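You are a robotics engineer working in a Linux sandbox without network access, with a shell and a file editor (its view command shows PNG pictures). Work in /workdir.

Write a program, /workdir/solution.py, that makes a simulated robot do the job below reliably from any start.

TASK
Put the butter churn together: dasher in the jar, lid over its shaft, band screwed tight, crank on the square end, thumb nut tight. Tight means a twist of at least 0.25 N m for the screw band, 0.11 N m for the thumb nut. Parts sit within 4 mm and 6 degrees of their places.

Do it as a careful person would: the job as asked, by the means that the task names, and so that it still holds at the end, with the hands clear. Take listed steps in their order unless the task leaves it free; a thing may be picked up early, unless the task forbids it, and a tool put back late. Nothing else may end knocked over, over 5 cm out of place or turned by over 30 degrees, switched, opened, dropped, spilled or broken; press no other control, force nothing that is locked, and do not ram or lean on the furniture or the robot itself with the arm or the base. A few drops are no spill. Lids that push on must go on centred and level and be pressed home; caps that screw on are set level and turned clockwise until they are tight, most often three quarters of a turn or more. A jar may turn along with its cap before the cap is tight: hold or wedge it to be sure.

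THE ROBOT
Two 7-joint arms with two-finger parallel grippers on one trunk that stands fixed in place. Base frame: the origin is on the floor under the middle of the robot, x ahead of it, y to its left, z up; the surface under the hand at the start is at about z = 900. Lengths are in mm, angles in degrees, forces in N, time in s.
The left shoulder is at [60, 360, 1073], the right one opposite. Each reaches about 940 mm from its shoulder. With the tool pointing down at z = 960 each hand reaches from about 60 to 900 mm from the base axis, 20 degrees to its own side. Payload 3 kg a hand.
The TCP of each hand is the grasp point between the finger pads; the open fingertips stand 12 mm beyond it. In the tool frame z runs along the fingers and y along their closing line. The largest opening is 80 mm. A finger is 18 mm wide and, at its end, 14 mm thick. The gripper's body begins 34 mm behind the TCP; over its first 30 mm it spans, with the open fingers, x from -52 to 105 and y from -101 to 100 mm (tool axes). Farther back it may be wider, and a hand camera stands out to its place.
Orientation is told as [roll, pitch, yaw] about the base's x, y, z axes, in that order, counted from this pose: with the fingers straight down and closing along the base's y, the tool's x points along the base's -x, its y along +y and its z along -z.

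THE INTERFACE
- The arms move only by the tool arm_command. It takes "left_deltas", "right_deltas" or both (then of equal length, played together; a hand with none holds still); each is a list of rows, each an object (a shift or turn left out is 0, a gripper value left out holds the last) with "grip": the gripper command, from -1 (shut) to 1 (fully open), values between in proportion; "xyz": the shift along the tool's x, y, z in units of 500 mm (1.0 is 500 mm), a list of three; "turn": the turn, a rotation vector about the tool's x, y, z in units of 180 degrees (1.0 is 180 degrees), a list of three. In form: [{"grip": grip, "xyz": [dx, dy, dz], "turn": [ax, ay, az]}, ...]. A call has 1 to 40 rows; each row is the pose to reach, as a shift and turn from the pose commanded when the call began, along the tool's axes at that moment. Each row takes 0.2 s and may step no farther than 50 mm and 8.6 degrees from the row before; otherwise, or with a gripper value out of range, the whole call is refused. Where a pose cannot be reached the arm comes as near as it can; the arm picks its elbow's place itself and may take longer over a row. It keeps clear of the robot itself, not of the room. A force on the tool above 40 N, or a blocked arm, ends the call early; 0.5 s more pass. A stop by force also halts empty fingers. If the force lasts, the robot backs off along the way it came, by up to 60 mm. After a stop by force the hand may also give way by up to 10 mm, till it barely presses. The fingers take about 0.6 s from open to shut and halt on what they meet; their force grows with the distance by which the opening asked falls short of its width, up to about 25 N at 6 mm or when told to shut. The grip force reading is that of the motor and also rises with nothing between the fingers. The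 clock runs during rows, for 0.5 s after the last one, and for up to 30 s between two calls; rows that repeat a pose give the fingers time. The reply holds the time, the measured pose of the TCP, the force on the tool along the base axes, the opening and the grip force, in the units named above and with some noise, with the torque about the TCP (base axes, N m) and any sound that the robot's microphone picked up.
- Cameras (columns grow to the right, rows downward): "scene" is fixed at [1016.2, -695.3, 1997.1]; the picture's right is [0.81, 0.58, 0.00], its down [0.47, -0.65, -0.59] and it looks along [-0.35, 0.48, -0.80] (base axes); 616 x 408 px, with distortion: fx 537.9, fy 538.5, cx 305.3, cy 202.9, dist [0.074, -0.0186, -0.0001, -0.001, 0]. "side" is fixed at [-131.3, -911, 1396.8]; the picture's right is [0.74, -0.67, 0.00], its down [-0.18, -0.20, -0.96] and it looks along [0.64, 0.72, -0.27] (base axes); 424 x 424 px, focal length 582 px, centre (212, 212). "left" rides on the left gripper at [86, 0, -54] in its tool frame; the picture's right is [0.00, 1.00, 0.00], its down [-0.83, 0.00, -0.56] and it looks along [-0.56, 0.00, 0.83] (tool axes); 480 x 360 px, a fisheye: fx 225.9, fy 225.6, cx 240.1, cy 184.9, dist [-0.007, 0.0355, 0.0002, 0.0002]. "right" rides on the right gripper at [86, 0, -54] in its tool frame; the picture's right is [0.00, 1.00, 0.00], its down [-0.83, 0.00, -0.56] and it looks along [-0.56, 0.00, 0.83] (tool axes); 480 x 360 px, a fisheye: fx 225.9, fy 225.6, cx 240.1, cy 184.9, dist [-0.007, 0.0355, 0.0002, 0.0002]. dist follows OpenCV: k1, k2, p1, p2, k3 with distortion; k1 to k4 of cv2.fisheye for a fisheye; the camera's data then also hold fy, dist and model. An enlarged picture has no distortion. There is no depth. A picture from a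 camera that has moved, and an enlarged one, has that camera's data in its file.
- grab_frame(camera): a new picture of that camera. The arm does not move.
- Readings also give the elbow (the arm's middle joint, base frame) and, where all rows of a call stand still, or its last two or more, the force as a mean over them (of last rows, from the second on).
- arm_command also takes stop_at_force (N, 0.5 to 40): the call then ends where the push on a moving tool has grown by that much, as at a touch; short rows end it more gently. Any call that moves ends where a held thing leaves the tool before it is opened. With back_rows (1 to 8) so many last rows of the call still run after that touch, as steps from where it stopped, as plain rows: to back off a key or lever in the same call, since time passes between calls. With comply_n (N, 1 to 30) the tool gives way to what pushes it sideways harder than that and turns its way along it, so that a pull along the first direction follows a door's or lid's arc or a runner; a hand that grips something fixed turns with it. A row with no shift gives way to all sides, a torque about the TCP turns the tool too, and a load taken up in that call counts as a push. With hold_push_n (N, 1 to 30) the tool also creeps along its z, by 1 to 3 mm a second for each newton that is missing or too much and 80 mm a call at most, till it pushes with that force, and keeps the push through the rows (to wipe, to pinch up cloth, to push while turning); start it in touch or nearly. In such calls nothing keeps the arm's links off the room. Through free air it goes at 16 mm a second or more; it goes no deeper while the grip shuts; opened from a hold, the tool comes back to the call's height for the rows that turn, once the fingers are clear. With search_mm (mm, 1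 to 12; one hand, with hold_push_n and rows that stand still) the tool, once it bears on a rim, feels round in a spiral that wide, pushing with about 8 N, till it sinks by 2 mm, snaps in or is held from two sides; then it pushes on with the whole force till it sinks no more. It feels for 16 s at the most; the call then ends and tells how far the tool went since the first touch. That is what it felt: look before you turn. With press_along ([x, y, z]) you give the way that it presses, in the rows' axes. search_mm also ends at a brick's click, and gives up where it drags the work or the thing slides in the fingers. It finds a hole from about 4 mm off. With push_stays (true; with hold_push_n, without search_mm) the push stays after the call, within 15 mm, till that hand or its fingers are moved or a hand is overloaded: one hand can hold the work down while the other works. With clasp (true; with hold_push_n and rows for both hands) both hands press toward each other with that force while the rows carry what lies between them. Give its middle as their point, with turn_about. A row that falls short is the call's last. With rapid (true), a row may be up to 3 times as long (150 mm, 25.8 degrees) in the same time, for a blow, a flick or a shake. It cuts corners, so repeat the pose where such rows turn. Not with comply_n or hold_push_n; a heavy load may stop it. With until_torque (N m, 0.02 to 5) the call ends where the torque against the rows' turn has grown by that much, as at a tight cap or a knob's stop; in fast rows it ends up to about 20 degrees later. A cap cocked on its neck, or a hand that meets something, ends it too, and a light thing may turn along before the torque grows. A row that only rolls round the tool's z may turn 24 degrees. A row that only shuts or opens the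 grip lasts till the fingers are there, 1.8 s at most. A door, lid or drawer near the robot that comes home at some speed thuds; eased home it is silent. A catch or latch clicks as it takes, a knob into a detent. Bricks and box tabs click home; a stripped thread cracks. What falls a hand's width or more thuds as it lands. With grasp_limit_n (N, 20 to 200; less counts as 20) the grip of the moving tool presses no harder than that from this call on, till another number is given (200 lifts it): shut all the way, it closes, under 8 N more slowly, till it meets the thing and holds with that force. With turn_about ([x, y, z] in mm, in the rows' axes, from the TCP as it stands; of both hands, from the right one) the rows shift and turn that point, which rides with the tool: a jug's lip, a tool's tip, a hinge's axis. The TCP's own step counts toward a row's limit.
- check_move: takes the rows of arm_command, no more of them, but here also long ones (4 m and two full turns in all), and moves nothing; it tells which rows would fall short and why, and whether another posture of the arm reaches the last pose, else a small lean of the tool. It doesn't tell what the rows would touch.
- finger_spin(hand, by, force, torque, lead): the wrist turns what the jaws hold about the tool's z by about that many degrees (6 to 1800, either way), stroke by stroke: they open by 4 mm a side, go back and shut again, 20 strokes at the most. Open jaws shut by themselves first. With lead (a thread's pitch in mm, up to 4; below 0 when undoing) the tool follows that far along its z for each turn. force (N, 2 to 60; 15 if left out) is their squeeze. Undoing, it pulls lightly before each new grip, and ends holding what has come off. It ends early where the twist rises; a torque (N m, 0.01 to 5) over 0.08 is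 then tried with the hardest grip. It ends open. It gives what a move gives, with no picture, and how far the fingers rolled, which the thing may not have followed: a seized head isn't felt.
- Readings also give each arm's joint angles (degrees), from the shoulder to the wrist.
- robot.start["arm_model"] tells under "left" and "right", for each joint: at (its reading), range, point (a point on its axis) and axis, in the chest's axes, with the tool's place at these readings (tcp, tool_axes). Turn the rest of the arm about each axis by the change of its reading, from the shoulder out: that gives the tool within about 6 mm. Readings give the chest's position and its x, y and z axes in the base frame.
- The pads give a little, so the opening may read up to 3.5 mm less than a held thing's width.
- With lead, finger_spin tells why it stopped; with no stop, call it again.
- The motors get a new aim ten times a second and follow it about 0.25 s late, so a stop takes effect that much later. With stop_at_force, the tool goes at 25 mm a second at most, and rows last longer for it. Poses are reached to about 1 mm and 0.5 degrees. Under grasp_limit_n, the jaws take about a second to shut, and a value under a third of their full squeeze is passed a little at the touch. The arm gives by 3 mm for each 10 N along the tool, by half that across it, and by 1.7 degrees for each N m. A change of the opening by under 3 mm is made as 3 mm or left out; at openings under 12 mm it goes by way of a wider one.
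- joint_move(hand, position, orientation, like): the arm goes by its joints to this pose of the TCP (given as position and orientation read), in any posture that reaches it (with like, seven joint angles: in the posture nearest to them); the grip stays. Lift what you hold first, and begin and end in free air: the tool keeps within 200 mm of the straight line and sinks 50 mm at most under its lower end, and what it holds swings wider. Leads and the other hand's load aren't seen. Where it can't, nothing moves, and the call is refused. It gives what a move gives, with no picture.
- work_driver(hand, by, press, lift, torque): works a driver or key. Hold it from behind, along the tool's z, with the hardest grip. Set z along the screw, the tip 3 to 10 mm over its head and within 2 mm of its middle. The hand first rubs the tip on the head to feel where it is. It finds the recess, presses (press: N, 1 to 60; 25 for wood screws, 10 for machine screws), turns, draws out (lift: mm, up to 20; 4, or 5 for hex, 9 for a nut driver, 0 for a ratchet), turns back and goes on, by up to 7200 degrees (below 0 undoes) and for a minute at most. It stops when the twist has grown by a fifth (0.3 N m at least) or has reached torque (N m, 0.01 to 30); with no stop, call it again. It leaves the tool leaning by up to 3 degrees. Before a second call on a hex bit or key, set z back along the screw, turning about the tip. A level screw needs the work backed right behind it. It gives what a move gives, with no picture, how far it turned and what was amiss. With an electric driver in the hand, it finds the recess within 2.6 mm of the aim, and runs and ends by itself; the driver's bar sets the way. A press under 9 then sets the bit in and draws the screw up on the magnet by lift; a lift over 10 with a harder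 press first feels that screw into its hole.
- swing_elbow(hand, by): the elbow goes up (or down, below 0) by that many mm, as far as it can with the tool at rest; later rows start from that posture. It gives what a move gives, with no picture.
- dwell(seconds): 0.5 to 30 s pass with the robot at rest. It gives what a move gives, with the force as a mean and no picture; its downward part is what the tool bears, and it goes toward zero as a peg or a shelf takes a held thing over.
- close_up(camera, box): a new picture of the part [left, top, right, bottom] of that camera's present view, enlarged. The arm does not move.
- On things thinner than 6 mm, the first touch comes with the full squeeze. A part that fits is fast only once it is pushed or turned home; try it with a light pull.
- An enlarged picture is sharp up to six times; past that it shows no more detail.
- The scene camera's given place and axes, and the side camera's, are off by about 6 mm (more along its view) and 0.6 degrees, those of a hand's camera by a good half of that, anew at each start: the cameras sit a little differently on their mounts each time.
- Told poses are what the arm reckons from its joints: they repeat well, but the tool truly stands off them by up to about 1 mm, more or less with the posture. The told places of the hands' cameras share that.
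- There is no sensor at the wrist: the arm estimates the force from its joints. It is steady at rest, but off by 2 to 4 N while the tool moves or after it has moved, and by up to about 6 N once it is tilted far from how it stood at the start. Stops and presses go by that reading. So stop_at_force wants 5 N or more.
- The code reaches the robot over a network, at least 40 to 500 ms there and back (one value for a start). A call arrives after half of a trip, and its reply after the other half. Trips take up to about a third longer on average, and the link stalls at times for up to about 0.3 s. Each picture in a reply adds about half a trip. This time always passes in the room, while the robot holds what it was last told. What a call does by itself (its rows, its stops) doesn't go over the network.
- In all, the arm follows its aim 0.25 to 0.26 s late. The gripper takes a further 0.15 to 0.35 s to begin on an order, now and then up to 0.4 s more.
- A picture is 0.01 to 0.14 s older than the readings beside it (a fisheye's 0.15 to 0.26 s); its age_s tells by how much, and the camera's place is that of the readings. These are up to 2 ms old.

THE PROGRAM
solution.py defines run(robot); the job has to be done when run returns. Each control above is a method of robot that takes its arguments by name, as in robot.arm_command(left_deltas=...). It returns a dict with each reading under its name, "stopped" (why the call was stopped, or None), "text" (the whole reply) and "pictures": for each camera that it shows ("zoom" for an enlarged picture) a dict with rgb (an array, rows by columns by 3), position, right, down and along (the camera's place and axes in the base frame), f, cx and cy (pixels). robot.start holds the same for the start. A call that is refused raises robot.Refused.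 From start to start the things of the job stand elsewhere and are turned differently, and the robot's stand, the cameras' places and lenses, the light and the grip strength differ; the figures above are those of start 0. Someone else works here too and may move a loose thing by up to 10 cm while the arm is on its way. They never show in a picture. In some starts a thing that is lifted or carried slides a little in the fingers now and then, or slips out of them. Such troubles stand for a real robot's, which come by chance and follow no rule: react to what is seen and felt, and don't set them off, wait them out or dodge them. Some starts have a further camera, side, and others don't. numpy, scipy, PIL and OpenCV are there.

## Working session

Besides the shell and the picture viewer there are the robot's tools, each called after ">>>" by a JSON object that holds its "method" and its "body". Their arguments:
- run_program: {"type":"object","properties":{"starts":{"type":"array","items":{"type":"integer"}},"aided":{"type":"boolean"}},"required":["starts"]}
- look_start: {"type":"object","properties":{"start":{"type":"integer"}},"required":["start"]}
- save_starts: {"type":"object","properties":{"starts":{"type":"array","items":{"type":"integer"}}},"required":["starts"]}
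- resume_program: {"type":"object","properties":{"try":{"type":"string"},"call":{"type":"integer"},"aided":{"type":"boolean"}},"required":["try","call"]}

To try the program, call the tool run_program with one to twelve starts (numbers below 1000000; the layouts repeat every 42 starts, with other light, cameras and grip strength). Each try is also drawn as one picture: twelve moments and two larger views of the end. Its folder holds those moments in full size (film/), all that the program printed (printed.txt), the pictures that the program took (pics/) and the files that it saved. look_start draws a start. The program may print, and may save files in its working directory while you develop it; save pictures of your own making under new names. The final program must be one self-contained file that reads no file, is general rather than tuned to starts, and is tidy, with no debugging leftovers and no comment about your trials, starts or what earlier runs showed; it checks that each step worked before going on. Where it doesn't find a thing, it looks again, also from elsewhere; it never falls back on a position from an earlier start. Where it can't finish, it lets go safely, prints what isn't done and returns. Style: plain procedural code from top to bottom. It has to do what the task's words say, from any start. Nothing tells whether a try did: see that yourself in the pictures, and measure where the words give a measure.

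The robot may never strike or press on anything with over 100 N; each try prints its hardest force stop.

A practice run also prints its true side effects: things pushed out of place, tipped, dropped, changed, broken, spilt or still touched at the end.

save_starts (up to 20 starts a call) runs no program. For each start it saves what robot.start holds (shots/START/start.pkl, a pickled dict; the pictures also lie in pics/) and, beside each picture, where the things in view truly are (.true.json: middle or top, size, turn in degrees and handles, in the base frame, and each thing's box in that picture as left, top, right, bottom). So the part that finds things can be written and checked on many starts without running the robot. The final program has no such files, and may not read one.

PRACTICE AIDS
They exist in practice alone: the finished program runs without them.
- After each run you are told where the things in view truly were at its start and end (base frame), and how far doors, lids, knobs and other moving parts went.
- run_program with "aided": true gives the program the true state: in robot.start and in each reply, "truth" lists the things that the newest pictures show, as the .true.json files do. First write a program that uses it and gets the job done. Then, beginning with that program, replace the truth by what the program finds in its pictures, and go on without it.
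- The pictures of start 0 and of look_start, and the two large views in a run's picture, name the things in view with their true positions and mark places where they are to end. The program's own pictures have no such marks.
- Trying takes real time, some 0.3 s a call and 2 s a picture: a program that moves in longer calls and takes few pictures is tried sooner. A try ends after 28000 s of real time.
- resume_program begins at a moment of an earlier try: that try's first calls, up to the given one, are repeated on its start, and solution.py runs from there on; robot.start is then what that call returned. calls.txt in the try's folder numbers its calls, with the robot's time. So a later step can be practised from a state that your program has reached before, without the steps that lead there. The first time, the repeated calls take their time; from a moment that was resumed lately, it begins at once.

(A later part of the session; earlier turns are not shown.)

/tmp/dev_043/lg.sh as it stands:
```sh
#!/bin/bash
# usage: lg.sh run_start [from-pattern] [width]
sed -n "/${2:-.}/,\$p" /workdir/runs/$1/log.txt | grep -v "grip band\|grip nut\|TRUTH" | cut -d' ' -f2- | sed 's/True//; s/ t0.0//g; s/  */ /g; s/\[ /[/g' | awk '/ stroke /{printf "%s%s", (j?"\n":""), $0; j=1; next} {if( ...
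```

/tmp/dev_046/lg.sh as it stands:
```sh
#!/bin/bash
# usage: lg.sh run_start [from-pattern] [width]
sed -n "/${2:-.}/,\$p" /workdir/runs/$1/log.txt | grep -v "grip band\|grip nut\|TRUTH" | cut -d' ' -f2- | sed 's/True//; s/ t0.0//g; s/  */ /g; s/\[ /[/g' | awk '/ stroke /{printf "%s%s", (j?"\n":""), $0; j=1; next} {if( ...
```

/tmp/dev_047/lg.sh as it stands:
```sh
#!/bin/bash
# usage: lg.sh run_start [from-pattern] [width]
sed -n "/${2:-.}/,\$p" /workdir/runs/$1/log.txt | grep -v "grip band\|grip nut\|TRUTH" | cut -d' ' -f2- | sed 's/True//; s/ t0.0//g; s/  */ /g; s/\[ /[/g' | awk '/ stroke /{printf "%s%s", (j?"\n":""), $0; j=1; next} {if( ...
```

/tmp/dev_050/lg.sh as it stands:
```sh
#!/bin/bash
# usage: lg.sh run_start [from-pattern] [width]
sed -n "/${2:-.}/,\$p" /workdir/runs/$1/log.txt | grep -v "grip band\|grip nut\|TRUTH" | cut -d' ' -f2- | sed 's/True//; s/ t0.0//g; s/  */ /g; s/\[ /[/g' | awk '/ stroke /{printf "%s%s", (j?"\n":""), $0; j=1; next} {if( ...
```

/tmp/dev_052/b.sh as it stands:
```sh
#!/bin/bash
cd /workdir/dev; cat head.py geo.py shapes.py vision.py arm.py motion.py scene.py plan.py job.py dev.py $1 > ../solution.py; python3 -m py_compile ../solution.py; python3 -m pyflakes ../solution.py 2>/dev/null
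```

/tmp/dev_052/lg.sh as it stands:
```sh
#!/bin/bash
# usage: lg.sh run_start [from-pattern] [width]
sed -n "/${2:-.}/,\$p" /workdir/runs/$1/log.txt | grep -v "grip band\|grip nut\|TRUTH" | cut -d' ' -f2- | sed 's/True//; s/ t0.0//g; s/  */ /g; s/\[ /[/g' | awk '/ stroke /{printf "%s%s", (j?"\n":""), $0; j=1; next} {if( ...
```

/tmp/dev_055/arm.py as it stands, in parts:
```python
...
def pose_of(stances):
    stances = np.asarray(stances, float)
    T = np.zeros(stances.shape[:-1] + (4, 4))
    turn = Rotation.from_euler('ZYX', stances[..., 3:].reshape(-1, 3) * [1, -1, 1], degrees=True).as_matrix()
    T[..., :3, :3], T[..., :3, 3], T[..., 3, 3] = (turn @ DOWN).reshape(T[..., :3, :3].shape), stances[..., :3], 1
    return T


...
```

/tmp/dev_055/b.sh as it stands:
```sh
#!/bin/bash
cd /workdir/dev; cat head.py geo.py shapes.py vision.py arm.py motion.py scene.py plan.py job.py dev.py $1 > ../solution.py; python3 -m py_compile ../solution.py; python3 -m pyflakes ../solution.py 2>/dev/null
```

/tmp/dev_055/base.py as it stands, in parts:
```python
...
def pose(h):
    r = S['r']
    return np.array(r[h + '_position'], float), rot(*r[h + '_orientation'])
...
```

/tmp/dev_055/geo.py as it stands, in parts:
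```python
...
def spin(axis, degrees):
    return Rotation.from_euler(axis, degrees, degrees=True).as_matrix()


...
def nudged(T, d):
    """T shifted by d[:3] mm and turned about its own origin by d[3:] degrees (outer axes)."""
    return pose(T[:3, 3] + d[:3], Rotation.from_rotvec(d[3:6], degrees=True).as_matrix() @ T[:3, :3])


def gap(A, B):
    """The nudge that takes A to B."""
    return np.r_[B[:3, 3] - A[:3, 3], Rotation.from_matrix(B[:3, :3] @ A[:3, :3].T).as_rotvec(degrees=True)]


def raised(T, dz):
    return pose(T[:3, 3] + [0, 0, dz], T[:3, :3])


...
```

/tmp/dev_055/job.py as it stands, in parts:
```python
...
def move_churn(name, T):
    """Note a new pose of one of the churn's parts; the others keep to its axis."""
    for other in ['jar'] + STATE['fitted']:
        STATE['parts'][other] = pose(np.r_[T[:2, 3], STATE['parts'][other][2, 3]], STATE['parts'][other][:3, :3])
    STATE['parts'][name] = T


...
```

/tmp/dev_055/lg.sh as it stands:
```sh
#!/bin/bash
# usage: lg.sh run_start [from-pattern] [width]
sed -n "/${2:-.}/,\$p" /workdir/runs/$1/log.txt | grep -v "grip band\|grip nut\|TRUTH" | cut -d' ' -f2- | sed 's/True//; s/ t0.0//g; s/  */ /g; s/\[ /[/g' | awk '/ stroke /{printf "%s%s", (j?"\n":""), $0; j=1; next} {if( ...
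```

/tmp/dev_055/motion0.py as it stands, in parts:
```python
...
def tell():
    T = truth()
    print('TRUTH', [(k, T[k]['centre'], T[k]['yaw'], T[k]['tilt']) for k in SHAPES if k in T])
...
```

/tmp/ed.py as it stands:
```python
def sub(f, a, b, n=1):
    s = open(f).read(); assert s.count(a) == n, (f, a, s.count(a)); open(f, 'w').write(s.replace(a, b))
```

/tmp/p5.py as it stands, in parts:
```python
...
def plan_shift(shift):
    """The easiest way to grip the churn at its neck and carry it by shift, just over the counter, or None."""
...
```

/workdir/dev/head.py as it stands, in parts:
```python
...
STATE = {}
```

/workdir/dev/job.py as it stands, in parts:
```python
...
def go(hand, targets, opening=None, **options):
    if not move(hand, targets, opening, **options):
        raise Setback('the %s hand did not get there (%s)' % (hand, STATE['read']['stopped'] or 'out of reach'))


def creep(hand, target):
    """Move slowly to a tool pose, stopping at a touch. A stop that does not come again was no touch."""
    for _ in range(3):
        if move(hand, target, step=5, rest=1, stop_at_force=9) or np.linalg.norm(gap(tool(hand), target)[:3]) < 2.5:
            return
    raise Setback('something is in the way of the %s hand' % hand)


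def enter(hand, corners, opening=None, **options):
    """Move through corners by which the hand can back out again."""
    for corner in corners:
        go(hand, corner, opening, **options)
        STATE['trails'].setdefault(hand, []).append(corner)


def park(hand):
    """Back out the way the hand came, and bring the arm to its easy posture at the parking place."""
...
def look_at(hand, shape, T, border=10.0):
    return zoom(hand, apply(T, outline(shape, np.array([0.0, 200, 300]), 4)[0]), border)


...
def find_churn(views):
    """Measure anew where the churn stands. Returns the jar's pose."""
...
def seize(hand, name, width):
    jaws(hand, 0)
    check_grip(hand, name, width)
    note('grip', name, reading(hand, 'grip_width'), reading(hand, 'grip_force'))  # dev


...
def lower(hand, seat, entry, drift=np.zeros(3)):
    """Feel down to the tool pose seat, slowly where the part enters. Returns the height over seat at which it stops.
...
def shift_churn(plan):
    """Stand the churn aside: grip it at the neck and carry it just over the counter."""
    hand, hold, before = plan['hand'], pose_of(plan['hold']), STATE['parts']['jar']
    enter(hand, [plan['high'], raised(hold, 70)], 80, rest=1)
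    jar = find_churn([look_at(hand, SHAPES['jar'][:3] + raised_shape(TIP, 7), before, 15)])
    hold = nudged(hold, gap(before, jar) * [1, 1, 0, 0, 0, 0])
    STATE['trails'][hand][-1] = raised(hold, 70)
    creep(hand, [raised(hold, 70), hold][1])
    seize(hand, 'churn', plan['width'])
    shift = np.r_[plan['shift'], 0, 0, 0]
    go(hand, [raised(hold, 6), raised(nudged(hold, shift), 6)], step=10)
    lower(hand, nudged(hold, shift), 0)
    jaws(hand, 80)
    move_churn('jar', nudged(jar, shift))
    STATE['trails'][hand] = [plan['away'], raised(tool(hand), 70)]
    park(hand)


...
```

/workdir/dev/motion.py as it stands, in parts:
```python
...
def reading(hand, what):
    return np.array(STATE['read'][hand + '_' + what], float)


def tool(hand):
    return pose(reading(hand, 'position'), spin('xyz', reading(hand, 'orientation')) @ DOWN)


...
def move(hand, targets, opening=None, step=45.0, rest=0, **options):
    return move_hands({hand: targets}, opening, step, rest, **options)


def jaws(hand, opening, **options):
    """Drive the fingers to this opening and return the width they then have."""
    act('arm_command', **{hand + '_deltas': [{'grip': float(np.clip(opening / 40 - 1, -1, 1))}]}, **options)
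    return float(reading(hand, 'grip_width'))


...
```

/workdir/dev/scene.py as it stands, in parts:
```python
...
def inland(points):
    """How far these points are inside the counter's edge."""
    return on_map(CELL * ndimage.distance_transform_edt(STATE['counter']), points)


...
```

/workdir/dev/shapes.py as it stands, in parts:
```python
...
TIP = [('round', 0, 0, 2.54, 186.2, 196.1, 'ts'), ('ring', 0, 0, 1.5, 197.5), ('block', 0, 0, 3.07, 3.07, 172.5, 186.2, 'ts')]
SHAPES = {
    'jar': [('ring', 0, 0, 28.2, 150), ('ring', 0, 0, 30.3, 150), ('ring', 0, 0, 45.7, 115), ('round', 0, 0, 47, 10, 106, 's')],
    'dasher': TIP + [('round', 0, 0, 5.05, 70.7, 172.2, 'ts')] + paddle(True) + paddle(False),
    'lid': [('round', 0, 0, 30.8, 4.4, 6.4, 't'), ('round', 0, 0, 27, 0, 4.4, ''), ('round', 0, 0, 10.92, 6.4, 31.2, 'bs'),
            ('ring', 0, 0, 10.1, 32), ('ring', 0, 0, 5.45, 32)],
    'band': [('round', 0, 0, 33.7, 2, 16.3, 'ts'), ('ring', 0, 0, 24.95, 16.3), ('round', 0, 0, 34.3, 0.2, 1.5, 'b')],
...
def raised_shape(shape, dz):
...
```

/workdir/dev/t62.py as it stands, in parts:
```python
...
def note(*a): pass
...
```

```bash
cd /workdir/dev; cat > /tmp/p6.py <<'E'
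exec(open('/tmp/ed.py').read())
sub('job.py', '''    hand, hold, before = plan['hand'], pose_of(plan['hold']), STATE['parts']['jar']
    enter(hand, [plan['high'], raised(hold, 70)], 80, rest=1)
    jar = find_churn([look_at(hand, SHAPES['jar'][:3] + raised_shape(TIP, 7), before, 15)])
    hold = nudged(hold, gap(before, jar) * [1, 1, 0, 0, 0, 0])
    STATE['trails'][hand][-1] = raised(hold, 70)
    creep(hand, [raised(hold, 70), hold][1])
    seize(hand, 'churn', plan['width'])
    shift = np.r_[plan['shift'], 0, 0, 0]
    go(hand, [raised(hold, 6), raised(nudged(hold, shift), 6)], step=10)
    lower(hand, nudged(hold, shift), 0)
    jaws(hand, 80)
    move_churn('jar', nudged(jar, shift))
    STATE['trails'][hand] = [plan['away'], raised(tool(hand), 70)]
    park(hand)
''', '''    hand, before, views = plan['hand'], STATE['parts']['jar'], []
    enter(hand, [plan['high'], raised(pose_of(plan['hold']), 70)], 80, rest=1)
    for height in (30, 0):
        views.append(look_at(hand, SHAPES['jar'][:3], before, 20))
        hold = nudged(pose_of(plan['hold']), gap(before, find_churn(views)) * [1, 1, 0, 0, 0, 0])
        creep(hand, raised(hold, height))
    seize(hand, 'churn', plan['width'])
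    end = pose(hold[:3, 3] + plan['shift'], hold[:3, :3])
    try:
        go(hand, [raised(hold, 6), raised(end, 6)], step=10)
        lower(hand, end, 0)
    finally:
        jaws(hand, 80)
        move_churn('jar', nudged(STATE['parts']['jar'], gap(hold, tool(hand)) * [1, 1, 0, 0, 0, 0]))
        STATE['trails'][hand] = [plan['away'], raised(tool(hand), 70)]
    park(hand)
''')
E
python3 /tmp/p6.py; cat > res.py <<'E'

_run_errand = run_errand
def run_errand(name):
    if name not in STATE.setdefault('forced', []):
        STATE['forced'].append(name); jar = STATE['parts']['jar']; plans = []
        home = STATE.setdefault('home', jar[:3, 3].copy())
        for a in range(0, 360, 30):
            shift = spin('z', a) @ [70, 0, 0]; place = jar[:3, 3] + shift
            p = inland(place[None])[0] > 60 and plan_shift(shift)
            if p: plans.append((p['cost'] + 0.2 * abs(np.linalg.norm(place - home) - 70) + 0.3 * max(place[0] - 720, 0), p))
        if plans:
            p = min(plans, key=lambda p: p[0])[1]
            note('PLAN forced', p['hand'], p['cost'], p['shift'], p['hold']); tell()
            shift_churn(p); note('shifted', STATE['parts']['jar']); tell()
            return
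    _run_errand(name)
E
./b.sh res.py
```

```text
(no output)
```

>>> {"method": "run_program", "body": {"starts": [66,90], "aided": true}}

```text
start 66: the program ran to its end; ended at 1260 s after 587 calls; force stops 0; side effects: none; picture: runs/057_start66/film.png
truly, at the start (base frame, mm): churn jar middle [583.0, 160.0, 975.0], turned 12.0 degrees; wooden dasher middle [677.0, 325.0, 999.0], turned -154.0 degrees; churn lid middle [691.0, 158.0, 916.0], turned -170.0 degrees; crank middle [636.0, -4.0, 921.0], turned 5.0 degrees; screw band middle [620.0, -93.0, 908.0], turned -146.0 degrees; thumb nut middle [621.0, 58.0, 907.0], turned 59.0 degrees; mesh strainer middle [820.0, -241.0, 1018.0], turned -38.0 degrees; mixing bowl middle [861.0, -274.0, 974.0], turned -90.0 degrees
truly, at the end (base frame, mm): churn jar middle [656.0, 178.0, 975.0], turned 35.0 degrees; wooden dasher middle [656.0, 179.0, 1006.0], turned 71.0 degrees; churn lid middle [656.0, 179.0, 1061.0], turned -175.0 degrees; crank middle [647.0, 153.0, 1101.0], turned -110.0 degrees; screw band middle [656.0, 178.0, 1046.0], turned 160.0 degrees; thumb nut middle [656.0, 179.0, 1101.0], turned 25.0 degrees
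truly, parts that move: slow cooker dial turns from 0 (shut) to 180 (open) degrees: 0 at the start, 0 to 0 on the way, 0 at the end
34 c31 v18 TRUTH jar[583, 160, 975]y12t0 dasher[677, 325, 999]y-154t0 lid[691, 158, 916]y-170t0 band[620, -93, 908]y-146t0 crank[636, -4, 921]y5t0 nut[621, 58, 907]y59t0
81 c46 v20 TRUTH jar[583, 223, 975]y12t0 dasher[677, 325, 999]y-154t0 lid[691, 158, 916]y-170t0 band[620, -93, 908]y-146t0 crank[636, -4, 921]y5t0 nut[621, 58, 907]y59t0
139 c76 v32 TRUTH jar[583, 223, 975]y12t0 dasher[583, 224, 1006]y-165t0 lid[691, 158, 916]y-170t0 band[620, -93, 908]y-146t0 crank[636, -4, 921]y5t0 nut[621, 58, 907]y59t0
166 c89 v34 TRUTH jar[636, 250, 975]y12t0 dasher[636, 251, 1006]y-166t0 lid[691, 158, 916]y-170t0 band[620, -93, 908]y-146t0 crank[636, -4, 921]y5t0 nut[621, 58, 907]y59t0
216 c115 v44 TRUTH jar[636, 250, 975]y12t0 dasher[636, 251, 1006]y-166t0 lid[636, 250, 1061]y-168t0 band[620, -93, 908]y-146t0 crank[636, -4, 921]y5t0 nut[621, 58, 907]y59t0
247 c128 v46 TRUTH jar[636, 182, 975]y12t0 dasher[636, 182, 1006]y-166t0 lid[636, 182, 1061]y-167t0 band[620, -93, 908]y-146t0 crank[636, -4, 921]y5t0 nut[621, 58, 907]y59t0
Setback: the band does not get tight.
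470 c239 v63 TRUTH jar[639, 180, 975]y-6t0 dasher[640, 181, 1006]y-172t0 lid[640, 180, 1061]y143t0 band[639, 180, 1047]y-171t0 crank[636, -4, 921]y5t0 nut[621, 58, 907]y59t0
635 c315 v86 TRUTH jar[639, 183, 975]y52t0 dasher[639, 185, 1006]y-114t0 lid[639, 184, 1061]y-158t0 band[639, 183, 1046]y178t0 crank[636, -4, 921]y5t0 nut[621, 58, 907]y59t0
666 c328 v88 TRUTH jar[587, 216, 975]y53t0 dasher[587, 217, 1006]y-114t0 lid[587, 216, 1061]y-157t0 band[587, 216, 1046]y178t0 crank[636, -4, 921]y5t0 nut[621, 58, 907]y59t0
746 c355 v98 TRUTH jar[587, 216, 975]y53t0 dasher[587, 217, 1006]y-114t0 lid[587, 216, 1061]y-157t0 band[587, 216, 1046]y178t0 crank[598, 243, 1098]y66t7 nut[621, 58, 907]y59t0
772 c367 v100 TRUTH jar[648, 180, 975]y53t0 dasher[647, 181, 1006]y-113t0 lid[648, 180, 1061]y-157t0 band[648, 180, 1046]y178t0 crank[659, 208, 1098]y67t7 nut[621, 58, 907]y59t0
1259 c587 v152 TRUTH jar[656, 178, 975]y35t0 dasher[656, 179, 1006]y71t0 lid[656, 179, 1061]y-175t0 band[656, 178, 1046]y160t0 crank[647, 153, 1101]y-110t0 nut[656, 179, 1101]y25t0
The churn is put together; the band and the nut are tight.

start 90: the program ran to its end; ended at 1068 s after 521 calls; force stops 0; side effects: none; picture: runs/057_start90/film.png
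truly, at the start (base frame, mm): churn jar middle [669.0, -41.0, 975.0], turned -1.0 degrees; wooden dasher middle [644.0, 192.0, 999.0], turned -140.0 degrees; churn lid middle [577.0, 89.0, 916.0], turned 116.0 degrees; crank middle [565.0, -7.0, 921.0], turned -73.0 degrees; screw band middle [617.0, -189.0, 908.0], turned 7.0 degrees; thumb nut middle [578.0, -115.0, 907.0], turned -103.0 degrees; mesh strainer middle [820.0, -341.0, 1018.0], turned -38.0 degrees; mixing bowl middle [861.0, -374.0, 974.0], turned -90.0 degrees; salt shaker middle [816.0, -494.0, 935.0], turned -90.0 degrees
truly, at the end (base frame, mm): churn jar middle [701.0, 26.0, 975.0], turned -162.0 degrees; wooden dasher middle [700.0, 26.0, 1006.0], turned -11.0 degrees; churn lid middle [700.0, 25.0, 1061.0], turned -44.0 degrees; crank middle [694.0, -1.0, 1101.0], turned -103.0 degrees; screw band middle [701.0, 26.0, 1046.0], turned 100.0 degrees; thumb nut middle [700.0, 25.0, 1101.0], turned 122.0 degrees
truly, parts that move: top drawer slides from 0 (shut) to 465 (open) mm: 0 at the start, 0 to 0 on the way, 0 at the end; second drawer slides from 0 (shut) to 465 (open) mm: 0 at the start, 0 to 0 on the way, 0 at the end
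30 c31 v18 TRUTH jar[669, -41, 975]y-1t0 dasher[644, 192, 999]y-140t0 lid[577, 89, 916]y116t0 band[617, -189, 908]y7t0 crank[565, -7, 921]y-73t0 nut[578, -115, 907]y-103t0
80 c46 v20 TRUTH jar[703, 20, 975]y-1t0 dasher[644, 192, 999]y-140t0 lid[577, 89, 916]y116t0 band[617, -189, 908]y7t0 crank[565, -7, 921]y-73t0 nut[578, -115, 907]y-103t0
140 c76 v32 TRUTH jar[703, 20, 975]y-1t0 dasher[705, 21, 1006]y180t0 lid[577, 89, 916]y116t0 band[617, -189, 908]y7t0 crank[565, -7, 921]y-73t0 nut[578, -115, 907]y-103t0
177 c91 v34 TRUTH jar[737, -41, 975]y-1t0 dasher[739, -40, 1006]y-180t0 lid[577, 89, 916]y116t0 band[617, -189, 908]y7t0 crank[565, -7, 921]y-73t0 nut[578, -115, 907]y-103t0
240 c119 v44 TRUTH jar[737, -41, 975]y-1t0 dasher[739, -40, 1006]y-180t0 lid[738, -40, 1061]y119t0 band[617, -189, 908]y7t0 crank[565, -7, 921]y-73t0 nut[578, -115, 907]y-103t0
278 c134 v46 TRUTH jar[704, 20, 975]y0t0 dasher[705, 20, 1006]y-180t0 lid[704, 20, 1061]y119t0 band[617, -189, 908]y7t0 crank[565, -7, 921]y-73t0 nut[578, -115, 907]y-103t0
487 c250 v72 TRUTH jar[701, 26, 975]y-159t0 dasher[701, 26, 1006]y22t0 lid[701, 26, 1061]y-41t0 band[701, 26, 1046]y102t0 crank[565, -7, 921]y-73t0 nut[578, -115, 907]y-103t0
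521 c264 v74 TRUTH jar[737, -33, 975]y-159t0 dasher[737, -33, 1006]y22t0 lid[736, -34, 1061]y-41t0 band[737, -33, 1046]y103t0 crank[565, -7, 921]y-73t0 nut[578, -115, 907]y-103t0
585 c290 v84 TRUTH jar[737, -33, 975]y-159t0 dasher[737, -33, 1006]y21t0 lid[736, -34, 1061]y-41t0 band[737, -33, 1046]y103t0 crank[747, -60, 1098]y-69t7 nut[578, -115, 907]y-103t0
619 c304 v86 TRUTH jar[702, 27, 975]y-159t0 dasher[702, 27, 1006]y21t0 lid[701, 26, 1061]y-41t0 band[702, 27, 1046]y103t0 crank[712, 0, 1098]y-69t7 nut[578, -115, 907]y-103t0
1067 c521 v136 TRUTH jar[701, 26, 975]y-162t0 dasher[700, 26, 1006]y-11t0 lid[700, 25, 1061]y-44t0 band[701, 26, 1046]y100t0 crank[694, -1, 1101]y-103t0 nut[700, 25, 1101]y122t0
The churn is put together; the band and the nut are tight.
```

```bash
cd /workdir/dev; for s in 66 90; do grep -A8 "PLAN forced" ../runs/057_start$s/log.txt | grep -v "TRUTH\|^--\|CHECKP" | grep "forced\|churn\|lower\|shifted" | cut -c1-150; done; ./lg.sh 057_start66 "PLAN band" 200 | sed -n 1,75p
```

```text
34 c30 v18 PLAN forced left 7.00 [ 0. 70.  0.] [ 581.99  160.   1046.23 -180.    -42.      0.  ]
60 c35 v19 see churn (582.8 160.2 900.8 y-5.0 t0.0) 0.79 {-0.2 0.2 0.8 y-17 t0}
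63 c37 v20 see churn (582.8 160.2 900.7 y-5.0 t0.0) 0.78 {-0.2 0.2 0.7 y-17 t0}
68 c39 v20 grip churn 60.80 26.40
73 c41 v20 lower 7.80 [-2.8 -2.1  0.4] 61.30
74 c42 v20 lower 7.60 [ 1.2 -1.6  1.5] 61.30
81 c45 v20 shifted (582.7 231.2 900.7 y-5.0 t0.0)
139 c75 v32 PLAN forced left 7.00 [60.62 35.    0.  ] [ 584.42  225.86 1043.54   45.    -42.     -0.  ]
147 c79 v33 see churn (583.1 223.9 898.3 y-5.0 t0.0) 0.83 {0.1 0.9 -1.7 y-17 t0}
150 c81 v34 see churn (583.0 223.9 898.9 y-5.0 t0.0) 0.83 {-0.0 0.9 -1.1 y-17 t0}
155 c83 v34 grip churn 61.30 24.50
159 c85 v34 lower 9.50 [-1.7 -0.5  2.9] 60.80
160 c86 v34 lower 9.00 [-0.6  0.4 -1.3] 60.80
166 c88 v34 shifted (645.4 259.6 898.9 y-5.0 t0.0)
216 c114 v44 PLAN forced left 7.00 [ -0. -70.   0.] [ 637.75  250.71 1043.91   45.    -42.     -0.  ]
227 c118 v45 see churn (636.4 250.6 899.4 y-5.0 t0.0) 0.83 {0.4 0.6 -0.6 y-17 t0}
231 c120 v46 see churn (636.4 250.6 900.0 y-5.0 t0.0) 0.82 {0.4 0.6 -0.0 y-17 t0}
236 c122 v46 grip churn 61.30 25.60
240 c124 v46 lower 6.40 [2.4 4.3 0.8] 61.00
241 c125 v46 lower 6.60 [ 2.6  3.4 -1. ] 61.00
247 c127 v46 shifted (635.9 180.1 900.0 y-5.0 t0.0)
635 c314 v86 PLAN forced left 7.00 [-60.62  35.     0.  ] [ 639.99  185.05 1056.23   45.    -42.     -0.  ]
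646 c318 v87 see churn (639.0 183.8 900.5 y5.0 t0.0) 0.81 {-0.0 0.8 0.5 y-47 t0}
650 c320 v88 see churn (639.0 183.7 900.3 y5.0 t0.0) 0.81 {-0.0 0.7 0.3 y-47 t0}
655 c322 v88 grip churn 67.80 26.00
659 c324 v88 lower 7.90 [ 5.3 -1.  -0.4] 67.20
660 c325 v88 lower 7.90 [ 2.5 -0.1 -0.4] 67.20
666 c327 v88 shifted (578.3 219.1 900.3 y5.0 t0.0)
746 c354 v98 PLAN forced left 35.47 [ 60.62 -35.     0.  ] [ 586.22  213.67 1056.02 -105.    -50.      0.  ]
754 c358 v99 see churn (586.7 214.4 901.8 y5.0 t0.0) 0.66 {-0.3 -1.6 1.8 y-48 t0}
757 c360 v100 see churn (586.6 214.5 901.6 y5.0 t0.0) 0.71 {-0.4 -1.5 1.6 y-48 t0}
762 c362 v100 grip churn 67.80 25.80
767 c364 v100 lower 0.10 [ 0.8  0.2 -2. ] 67.80
772 c366 v100 shifted (648.1 179.5 901.6 y5.0 t0.0)
30 c30 v18 PLAN forced left 7.00 [35.   60.62  0.  ] [ 668.26  -39.   1046.23 -210.    -42.      0.  ]
59 c35 v19 see churn (668.7 -40.8 901.7 y-0.0 t0.0) 0.82 {-0.3 0.2 1.7 y1 t0}
62 c37 v20 see churn (668.7 -40.7 901.7 y0.0 t0.0) 0.79 {-0.3 0.3 1.7 y1 t0}
67 c39 v20 grip churn 61.40 24.90
71 c41 v20 lower 2.70 [ 0.8 -0.2 -3.2] 61.40
72 c42 v20 lower 2.50 [ 0.  -1.2 -2.6] 61.40
80 c45 v20 shifted (703.8 20.1 901.7 y0.0 t0.0)
140 c75 v32 PLAN forced left 7.00 [ 35.   -60.62   0.  ] [ 703.42   22.84 1046.33 -210.    -42.      0.  ]
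155 c80 v33 see churn (703.7 19.7 901.6 y-0.0 t0.0) 0.81 {0.7 -0.3 1.6 y1 t0}
158 c82 v34 see churn (703.6 19.6 901.1 y-0.0 t0.0) 0.78 {0.6 -0.4 1.1 y1 t0}
163 c84 v34 grip churn 61.40 24.80
167 c86 v34 lower 2.60 [-0.2 -0.6 -3. ] 61.40
168 c87 v34 lower 2.80 [ 0.  -2.8 -2.7] 61.40
177 c90 v34 shifted (738.5 -40.9 901.1 y-0.0 t0.0)
240 c118 v44 PLAN forced left 7.00 [-35.    60.62   0.  ] [ 736.04  -39.56 1045.68 -210.    -42.      0.  ]
256 c123 v45 see churn (737.3 -40.4 899.8 y-0.0 t0.0) 0.83 {0.3 0.6 -0.2 y1 t0}
260 c125 v46 see churn (737.2 -40.3 899.0 y-0.0 t0.0) 0.80 {0.2 0.7 -1.0 y1 t0}
264 c127 v46 grip churn 61.40 25.40
268 c129 v46 lower 3.20 [-0.9 -1.6 -1.1] 61.40
270 c130 v46 lower 3.30 [ 1.5 -2.1  0.1] 61.40
278 c133 v46 shifted (701.6 20.9 899.0 y-0.0 t0.0)
487 c249 v72 PLAN forced left 7.00 [ 35.   -60.62   0.  ] [ 699.32   27.56 1053.27 -210.    -42.      0.  ]
501 c254 v73 see churn (700.7 26.1 898.4 y-0.0 t0.0) 0.84 {-0.3 0.1 -1.6 y159 t0}
504 c256 v74 see churn (700.7 26.2 898.6 y-0.0 t0.0) 0.80 {-0.3 0.2 -1.4 y159 t0}
508 c258 v74 grip churn 67.90 25.10
513 c260 v74 lower -0.20 [ 0.7 -1.5 -3.5] 67.90
521 c263 v74 shifted (736.3 -34.1 898.6 y-0.0 t0.0)
585 c289 v84 PLAN forced left 37.81 [-35.    60.62   0.  ] [ 734.38  -34.15 1054.13 -195.    -50.      0.  ]
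600 c294 v85 see churn (736.0 -32.7 898.5 y-0.0 t0.0) 0.69 {-1.0 0.3 -1.5 y159 t0}
603 c296 v86 see churn (736.1 -33.1 898.3 y-0.0 t0.0) 0.71 {-0.9 -0.1 -1.7 y159 t0}
607 c298 v86 grip churn 68.10 25.20
612 c300 v86 lower -0.70 [ 0.5 -2.1 -3.3] 68.10
619 c303 v86 shifted (701.2 27.1 898.3 y-0.0 t0.0)
c128 v46 PLAN band right 22 [620. -95. 917. -100. -50.] [636. 178. 1058. -78. -50.] [17. 14.]
c132 v47 see band (620.0 -93.3 899.6 y-5.0) 0.92 {-0.0 -0.3 -0.4 y141 t0}
c134 v48 see band (619.8 -93.7 900.0 y-5.0) 0.93 {-0.2 -0.7 0.0 y141 t0}
c136 v49 see band (619.7 -93.9 899.8 y-5.0) 0.99 {-0.3 -0.9 -0.2 y141 t0}
c141 v50 held band [0.2 0. 0. 0. 0.2 0. ] [0.2 0. -0. -0. -0.2 0. ] 0.96 0.96 {-0.0 -0.6 -0.2 y140 t0} {-0.0 -0.6 -0.2 y140 t0}
c144 v52 see churn (635.7 181.4 900.9 y-5.0) 0.82 {-0.3 -0.6 0.9 y-17 t0}
c144 v52 see lid (635.7 181.6 1046.1 y-3.1) 0.85 {-0.3 -0.4 1.1 y164 t0}
c146 v53 held band [-0.1 -0. 0.1 0. -0. -0. ] [-0.1 -0. 0.1 0. 0.1 -0. ] 0.94 0.94 {0.0 -1.0 0.1 y141 t0} {0.0 -1.0 0.1 y141 t0}
c147 v54 see lid (635.9 181.7 1046.0 y-3.1) 0.82 {-0.1 -0.3 1.0 y164 t0}
c149 v55 held band [-0. -0. 0. 0. 0.1 0. ] [-0. -0. 0.1 0. 0.3 0. ] 0.92 0.92 {0.4 -0.5 -0.2 y141 t0} {0.4 -0.5 -0.2 y141 t0}
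c150 v56 see lid (635.9 181.6 1046.0 y-3.1) 0.80 {-0.1 -0.4 1.0 y164 t0}
c151 v56 lower -0.40 [2.7 -2.4 0.1] 67.80
c156 v58 seated band (636.6 180.8 1043.0 y16.8 t0.4) 0.90 over -0.2 {0.5 -0.3 0.0 y141 t0}
c158 v58 CHECKPOINT run_errand_band
c158 v58 PLAN turn band left -50 140.00 120 -110 82 190
c162 v59 follow band (635.8 181.6 1041.6 y16.8) 0.84
c164 v60 follow band (635.7 181.5 1041.6 y16.8) 0.85
c166 v61 follow band (635.8 181.5 1042.0 y16.8) 0.88
c166 v61 pointer (635.8 181.5 908.6 y15.9) {-0.2 -0.5 1.4 y-178 t0}
c169 v61 stroke 120 [3.66 -0.19 -1.25 -119.93] [1.3 1.9 -0.1] 0.09 rel 111 jar 6 68.00 [1.6 0.8 2.4] o0.23 d-0.14 | (635.3 182.2 1040.8 y16.8) 0.89
c172 v62 pointer (635.3 182.2 908.6 y62.1) {-0.7 -0.8 1.4 y-126 t0}
c175 v62 stroke 120 [3.63 -0.73 -0.83 -120.08] [1.2 -0.3 -0.7] 0.12 rel 354 jar 2 68.00 [2.8 0.2 2.6] o0.36 d-0.24 | (634.2 182.2 1039.5 y16.8) 0.90
c178 v63 pointer (634.2 182.2 908.6 y93.4) {-0.8 -0.8 1.4 y-91 t0}
c183 v63 press [-0.31 -0.02 -6.73] [3.4 -4.6 30.4]
c186 v63 stroke 12 [1.11 -0.25 0.21 -12. ] [8. 1.9 -0.5] 0.33 rel 342 jar 2 68.00 [3.5 -4.4 31.3] o0.07 d0.26
c191 v63 stroke 12 [0.71 -0.75 -0.09 -12.1 ] [3.1 -2.6 -2. ] 0.08 rel 329 jar 2 68.00 [3.2 -4.8 31.1] o0.02 d0.06
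c196 v63 stroke 12 [0.71 -0.05 -0.99 -12.12] [3.1 -0.8 0.2] -0.01 rel 317 jar 2 68.30 [2.5 -4.7 30.8] o-0.09 d0.08
c201 v63 stroke 12 [0.81 -0.35 0.01 -11.87] [-0.4 -3.7 4. ] 0.26 rel 305 jar 2 68.30 [3.8 -4.2 30.2] o0.35 d-0.09
c206 v63 stroke 12 [0.81 0.35 0.51 -11.88] [5.4 0.2 2.8] 0.12 rel 294 jar 2 67.80 [3. -4.3 30.3] o0.08 d0.04
c211 v63 stroke 12 [0.31 -0.35 -0.69 -11.8 ] [3.6 -4. -0.4] 0.07 rel 282 jar 2 68.30 [3.2 -4.3 30. ] o-0.05 d0.12
c216 v63 stroke 12 [0.51 0.05 -0.69 -12.02] [1.1 0.8 0.7] 0.00 rel 270 jar 2 68.00 [3. -5.2 30.4] o0.12 d-0.12
c221 v63 stroke 12 [0.41 -0.05 -0.49 -12.12] [3.9 0.2 -1.2] 0.11 rel 258 jar 2 67.80 [1.9 -5. 30.5] o0.16 d-0.05
c226 v63 stroke 12 [0.11 -0.55 0.21 -11.95] [2.1 -1.5 -0.4] 0.24 rel 246 jar 2 68.30 [2.8 -3.5 29.1] o0.16 d0.08
c231 v63 stroke 12 [0.31 -0.25 -0.39 -11.93] [1.7 -1.4 1.1] 0.11 rel 234 jar 2 67.80 [2.6 -3.2 29.2] o0.09 d0.02
c233 v63 SETBACK the band does not get tight 
c269 v79 survey crank 609,-7 0.69 nut 622,58 0.61 jar 640,179 0.46
c269 v79 CHECKPOINT recover_band
c269 v79 PLAN turn band left -50 140.00 120 -90 82 190
c273 v80 follow band (638.7 179.8 1037.6 y16.8) 0.85
c275 v81 follow band (638.5 179.6 1037.6 y16.8) 0.82
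c277 v82 follow band (638.9 179.6 1037.9 y16.8) 0.88
c277 v82 pointer (638.9 179.6 908.6 y139.8) {-1.1 -1.4 1.4 y-48 t0}
c280 v82 stroke 120 [3.79 -0.49 -0.83 -119.75] [1.4 0.8 -3.2] 0.00 rel 131 jar -62 67.80 [0.4 -0.2 3.2] o0.17 d-0.17 | (638.3 178.9 1037.3 y16.8) 0.90
c283 v83 pointer (638.3 178.9 908.6 y136.3) {-1.7 -0.1 1.4 y4 t0}
c286 v83 stroke 120 [3.72 -0.61 1.12 -120.15] [1.5 -1.5 -3.7] -0.17 rel 130 jar -180 68.00 [1.5 -1.4 2.2] o0.14 d-0.31 | (637.6 179.3 1037.3 y16.8) 0.90
c289 v84 pointer (637.6 179.3 908.6 y104.7) {0.6 1.3 1.4 y91 t0}
c292 v84 stroke 120 [4.55 0.38 -0.76 -120.03] [3.3 2.3 -2.8] 0.21 rel 130 jar 61 67.80 [0.5 0. 1.3] o0.04 d0.17 | (637.9 180.8 1037.0 y16.8) 0.90
c295 v85 pointer (637.9 180.8 908.6 y75.4) {0.9 -0.2 1.4 y179 t0}
c300 v85 press [-0.57 0.31 -6.43] [2.8 -5.6 29.9]
c303 v85 stroke 12 [0.13 0.45 0.28 -11.3 ] [2.4 1.4 0.5] 0.77 rel 126 jar 60 67.80 [-0.8 -5.6 29.7] o0.11 d0.66
c308 v85 stroke 12 [1.13 1.15 -0.02 -10.75] [3.4 0.7 0.4] 0.78 rel 126 jar 52 68.30 [0.4 -5.4 30.6] o0.16 d0.62 | (638.6 183.6 1037.1 y16.8) 0.94
c312 v86 pointer (638.6 183.6 908.6 y61.6) {-0.4 -1.4 1.4 y176 t0}
c314 v86 CHECKPOINT tighten_band_
c314 v86 PLAN forced left 7.00 [-60.62 35. 0. ] [639.99 185.05 1056.23 45. -42. -0. ]
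c318 v87 see churn (639.0 183.8 900.5 y5.0) 0.81 {-0.0 0.8 0.5 y-47 t0}
c320 v88 see churn (639.0 183.7 900.3 y5.0) 0.81 {-0.0 0.7 0.3 y-47 t0}
c322 v88 grip churn 67.80 26.00
c324 v88 lower 7.90 [5.3 -1. -0.4] 67.20
c325 v88 lower 7.90 [2.5 -0.1 -0.4] 67.20
c327 v88 shifted (578.3 219.1 900.3 y5.0)
c328 v88 CHECKPOINT run_errand_crank
c328 v88 PLAN crank right 11 [608. -7. 917. 5. 30.] [578. 218. 1098. 62. 30.] [30. 26.]
c331 v89 see crank (608.7 -7.3 901.1 y5.3) 0.86 {-0.2 -0.8 1.1 y0 t0}
c333 v90 see crank (609.0 -7.2 900.7 y5.2) 0.84 {0.1 -0.7 0.7 y0 t0}
c335 v91 see crank (609.4 -7.1 900.6 y5.2) 0.83 {0.5 -0.6 0.6 y0 t0}
c336 v91 grip crank 18.50 26.80
c340 v92 held crank [0. -0.1 0.1 0. -0.1 -0.2] [0.5 -0.1 0.1 0.1 -0.4 -0.2] 0.85 0.84 {0.5 -0.0 0.7 y-0 t0} {0.7 0.3 0.9 y-0 t0}
c343 v94 see churn (587.0 215.2 901.1 y5.0) 0.68 {0.0 -0.8 1.1 y-48 t0}
c343 v94 see dasher (587.0 216.3 908.1 y65.7) 0.77 {0.0 -0.7 0.9 y180 t0}
c345 v95 held crank [0. 0. -0. -0. 0. -0.] [0.5 0. 0. -0. -0.4 -0. ] 0.84 0.80 {-0.1 -0.4 -0.1 y-0 t0} {0.0 -0.2 0.1 y-0 t0}
c346 v96 see dasher (587.0 216.3 908.0 y65.9) 0.61 {-0.0 -0.7 0.8 y180 t0}
c347 v96 lower -0.10 [2.8 -0.6 1.3] 18.50
c352 v98 seated crank (586.8 215.9 1081.6 y65.5 t4.2) 0.82 over 1.0 {0.5 -1.0 2.6 y-0 t7}
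c354 v98 CHECKPOINT run_errand_crank
c354 v98 PLAN forced left 35.47 [60.62 -35. 0. ] [586.22 213.67 1056.02 -105. -50. 0. ]
```

```bash
cd /workdir/dev; cat > /tmp/p7.py <<'E'
exec(open('/tmp/ed.py').read())
sub('job.py', '''        go(hand, [raised(hold, 6), raised(end, 6)], step=10)
        lower(hand, end, 0)
''', '''        go(hand, raised(hold, 10), step=5, rest=1)
        go(hand, raised(end, 10), step=10, rest=1)
        move(hand, end, step=3, rest=1, stop_at_force=18)
        note('lower', gap(end, tool(hand))[:3], reading(hand, 'force'), STATE['read']['stopped'])  # dev
''')
sub('job.py', """    park(hand)


def run_errand""", """    park(hand)
    note('shifted', STATE['parts']['jar']), tell()  # dev


def run_errand""")
E
python3 /tmp/p7.py; ./b.sh
```

```text
(no output)
```

>>> {"method": "run_program", "body": {"starts": [37,39,40,86], "aided": true}}

```text
start 37: the program ran to its end; ended at 951 s after 449 calls; force stops 0; side effects: none; picture: runs/058_start37/film.png
truly, at the start (base frame, mm): churn jar middle [699.0, -34.0, 975.0], turned 173.0 degrees; wooden dasher middle [691.0, 203.0, 999.0], turned 59.0 degrees; churn lid middle [741.0, 93.0, 916.0], turned -1.0 degrees; crank middle [825.0, -58.0, 921.0], turned -14.0 degrees; screw band middle [718.0, -323.0, 908.0], turned 115.0 degrees; thumb nut middle [826.0, -144.0, 907.0], turned -90.0 degrees; mesh strainer middle [920.0, -341.0, 1018.0], turned -38.0 degrees
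truly, at the end (base frame, mm): churn jar middle [708.0, 61.0, 975.0], turned 17.0 degrees; wooden dasher middle [709.0, 61.0, 1006.0], turned 159.0 degrees; churn lid middle [709.0, 62.0, 1061.0], turned -157.0 degrees; crank middle [699.0, 36.0, 1101.0], turned -113.0 degrees; screw band middle [708.0, 61.0, 1046.0], turned -146.0 degrees; thumb nut middle [709.0, 61.0, 1101.0], turned 65.0 degrees
truly, parts that move: top drawer slides from 0 (shut) to 465 (open) mm: 0 at the start, 0 to 0 on the way, 0 at the end
444 c213 v68 TRUTH jar[709, 61, 975]y18t0 dasher[708, 60, 1006]y-86t1 lid[709, 61, 1061]y-156t0 band[709, 61, 1046]y-145t0 crank[825, -58, 921]y-14t0 nut[826, -144, 907]y-90t0
951 c449 v128 TRUTH jar[708, 61, 975]y17t0 dasher[709, 61, 1006]y159t0 lid[709, 62, 1061]y-157t0 band[708, 61, 1046]y-146t0 crank[699, 36, 1101]y-113t0 nut[709, 61, 1101]y65t0
The churn is put together; the band and the nut are tight.

start 39: the program ran to its end; ended at 863 s after 444 calls; force stops 0; side effects: none; picture: runs/058_start39/film.png
truly, at the start (base frame, mm): churn jar middle [727.0, 109.0, 975.0], turned 166.0 degrees; wooden dasher middle [758.0, 245.0, 999.0], turned 89.0 degrees; churn lid middle [673.0, 269.0, 916.0], turned -33.0 degrees; crank middle [676.0, -18.0, 921.0], turned 31.0 degrees; screw band middle [653.0, -132.0, 908.0], turned 99.0 degrees; thumb nut middle [818.0, -22.0, 907.0], turned -104.0 degrees
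truly, at the end (base frame, mm): churn jar middle [720.0, 109.0, 975.0], turned 15.0 degrees; wooden dasher middle [720.0, 109.0, 1006.0], turned 164.0 degrees; churn lid middle [720.0, 109.0, 1061.0], turned 97.0 degrees; crank middle [710.0, 84.0, 1101.0], turned -112.0 degrees; screw band middle [720.0, 109.0, 1046.0], turned -151.0 degrees; thumb nut middle [720.0, 109.0, 1101.0], turned -22.0 degrees
truly, parts that move: slow cooker dial turns from 0 (shut) to 180 (open) degrees: 0 at the start, 0 to 0 on the way, 0 at the end; top drawer slides from 0 (shut) to 465 (open) mm: 0 at the start, 0 to 0 on the way, 0 at the end; second drawer slides from 0 (shut) to 465 (open) mm: 0 at the start, 0 to 0 on the way, 0 at the end
862 c444 v126 TRUTH jar[720, 109, 975]y15t0 dasher[720, 109, 1006]y164t0 lid[720, 109, 1061]y97t0 band[720, 109, 1046]y-151t0 crank[710, 84, 1101]y-112t0 nut[720, 109, 1101]y-22t0
The churn is put together; the band and the nut are tight.

start 40: the program ran to its end; ended at 1253 s after 685 calls; force stops 0; side effects: churn crank on the floor; picture: runs/058_start40/film.png
truly, at the start (base frame, mm): churn jar middle [689.0, 142.0, 975.0], turned 169.0 degrees; wooden dasher middle [758.0, 244.0, 999.0], turned -174.0 degrees; churn lid middle [642.0, 300.0, 916.0], turned -170.0 degrees; crank middle [704.0, -80.0, 921.0], turned -142.0 degrees; screw band middle [647.0, -219.0, 908.0], turned -163.0 degrees; thumb nut middle [663.0, 34.0, 907.0], turned 117.0 degrees
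truly, at the end (base frame, mm): churn jar middle [687.0, 152.0, 975.0], turned 22.0 degrees; wooden dasher middle [687.0, 150.0, 1006.0], turned 20.0 degrees; churn lid middle [687.0, 151.0, 1061.0], turned 33.0 degrees; crank middle [895.0, 605.0, 9.0], turned -107.0 degrees; screw band middle [687.0, 152.0, 1046.0], turned -68.0 degrees; thumb nut middle [687.0, 150.0, 1102.0], turned -34.0 degrees
truly, parts that move: slow cooker dial turns from 0 (shut) to 180 (open) degrees: 0 at the start, 0 to 0 on the way, 0 at the end; top drawer slides from 0 (shut) to 465 (open) mm: 0 at the start, 0 to 0 on the way, 0 at the end; second drawer slides from 0 (shut) to 465 (open) mm: 0 at the start, 0 to 0 on the way, 0 at the end; left pantry cupboard door turns from 0 (shut) to 108 (open) degrees: 0 at the start, 0 to 0 on the way, 0 at the end
429 c211 v69 SOUND heard: thud
Setback: the left hand did not get there (stopped in row 18 (left hand): the held thing left the tool; the commanded pose is now the measured one).
430 c212 v69 SOUND heard: thud, thud, thud, thud
440 c217 v69 TRUTH jar[686, 151, 975]y23t0 dasher[687, 151, 1006]y32t0 lid[686, 151, 1061]y34t0 band[686, 151, 1046]y-67t0 crank[895, 605, 9]y-107t90 nut[663, 34, 907]y117t0
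Setback: the crank is not where it was.
659 c333 v115 TRUTH jar[686, 151, 975]y23t0 dasher[687, 151, 1006]y25t0 lid[686, 151, 1061]y34t0 band[686, 151, 1046]y-67t0 crank[895, 605, 9]y-107t90 nut[687, 151, 1105]y-97t0
Setback: the crank is not where it was.
742 c385 v137 TRUTH jar[686, 151, 975]y23t0 dasher[687, 151, 1006]y23t0 lid[686, 151, 1061]y34t0 band[686, 151, 1046]y-67t0 crank[895, 605, 9]y-107t90 nut[687, 151, 1105]y102t0
Setback: the crank is not where it was.
804 c429 v157 TRUTH jar[686, 151, 975]y23t0 dasher[687, 151, 1006]y23t0 lid[686, 151, 1061]y34t0 band[686, 151, 1046]y-67t0 crank[895, 605, 9]y-107t90 nut[687, 151, 1105]y102t0
Setback: the crank is not where it was.
870 c473 v177 TRUTH jar[686, 151, 975]y23t0 dasher[687, 151, 1006]y23t0 lid[686, 151, 1061]y34t0 band[686, 151, 1046]y-67t0 crank[895, 605, 9]y-107t90 nut[687, 151, 1105]y102t0
Setback: the crank is not where it was.
935 c517 v197 TRUTH jar[686, 151, 975]y23t0 dasher[687, 151, 1006]y23t0 lid[686, 151, 1061]y34t0 band[686, 151, 1046]y-67t0 crank[895, 605, 9]y-107t90 nut[687, 151, 1105]y102t0
Setback: the crank is not where it was.
1001 c561 v217 TRUTH jar[686, 151, 975]y23t0 dasher[687, 151, 1006]y23t0 lid[686, 151, 1061]y34t0 band[686, 151, 1046]y-67t0 crank[895, 605, 9]y-107t90 nut[687, 151, 1105]y102t0
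Setback: the crank is not where it was.
1253 c685 v257 TRUTH jar[687, 152, 975]y22t0 dasher[687, 150, 1006]y20t0 lid[687, 151, 1061]y33t0 band[687, 152, 1046]y-68t0 crank[895, 605, 9]y-107t90 nut[687, 150, 1102]y-34t0
Not done: the nut is not tight.

start 86: the program ran to its end; ended at 1071 s after 533 calls; force stops 0; side effects: none; picture: runs/058_start86/film.png
truly, at the start (base frame, mm): churn jar middle [755.0, 25.0, 975.0], turned -86.0 degrees; wooden dasher middle [769.0, 181.0, 999.0], turned 115.0 degrees; churn lid middle [773.0, 282.0, 916.0], turned 91.0 degrees; crank middle [701.0, -130.0, 921.0], turned 80.0 degrees; screw band middle [796.0, -121.0, 908.0], turned -30.0 degrees; thumb nut middle [907.0, -127.0, 907.0], turned 124.0 degrees
truly, at the end (base frame, mm): churn jar middle [759.0, 67.0, 975.0], turned 151.0 degrees; wooden dasher middle [759.0, 69.0, 1006.0], turned -90.0 degrees; churn lid middle [759.0, 67.0, 1061.0], turned -25.0 degrees; crank middle [757.0, 40.0, 1101.0], turned -94.0 degrees; screw band middle [759.0, 67.0, 1046.0], turned 108.0 degrees; thumb nut middle [759.0, 67.0, 1101.0], turned -97.0 degrees
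truly, parts that move: top drawer slides from 0 (shut) to 465 (open) mm: 0 at the start, 0 to 0 on the way, 0 at the end; second drawer slides from 0 (shut) to 465 (open) mm: 0 at the start, 0 to 0 on the way, 0 at the end
544 c267 v82 TRUTH jar[759, 67, 975]y156t0 dasher[758, 67, 1006]y-9t0 lid[759, 68, 1061]y-20t0 band[759, 67, 1046]y113t0 crank[787, 63, 1098]y-9t7 nut[907, -127, 907]y124t0
1070 c533 v138 TRUTH jar[759, 67, 975]y151t0 dasher[759, 69, 1006]y-90t2 lid[759, 67, 1061]y-25t0 band[759, 67, 1046]y108t0 crank[757, 40, 1101]y-94t2 nut[759, 67, 1101]y-97t2
The churn is put together; the band and the nut are tight.
```

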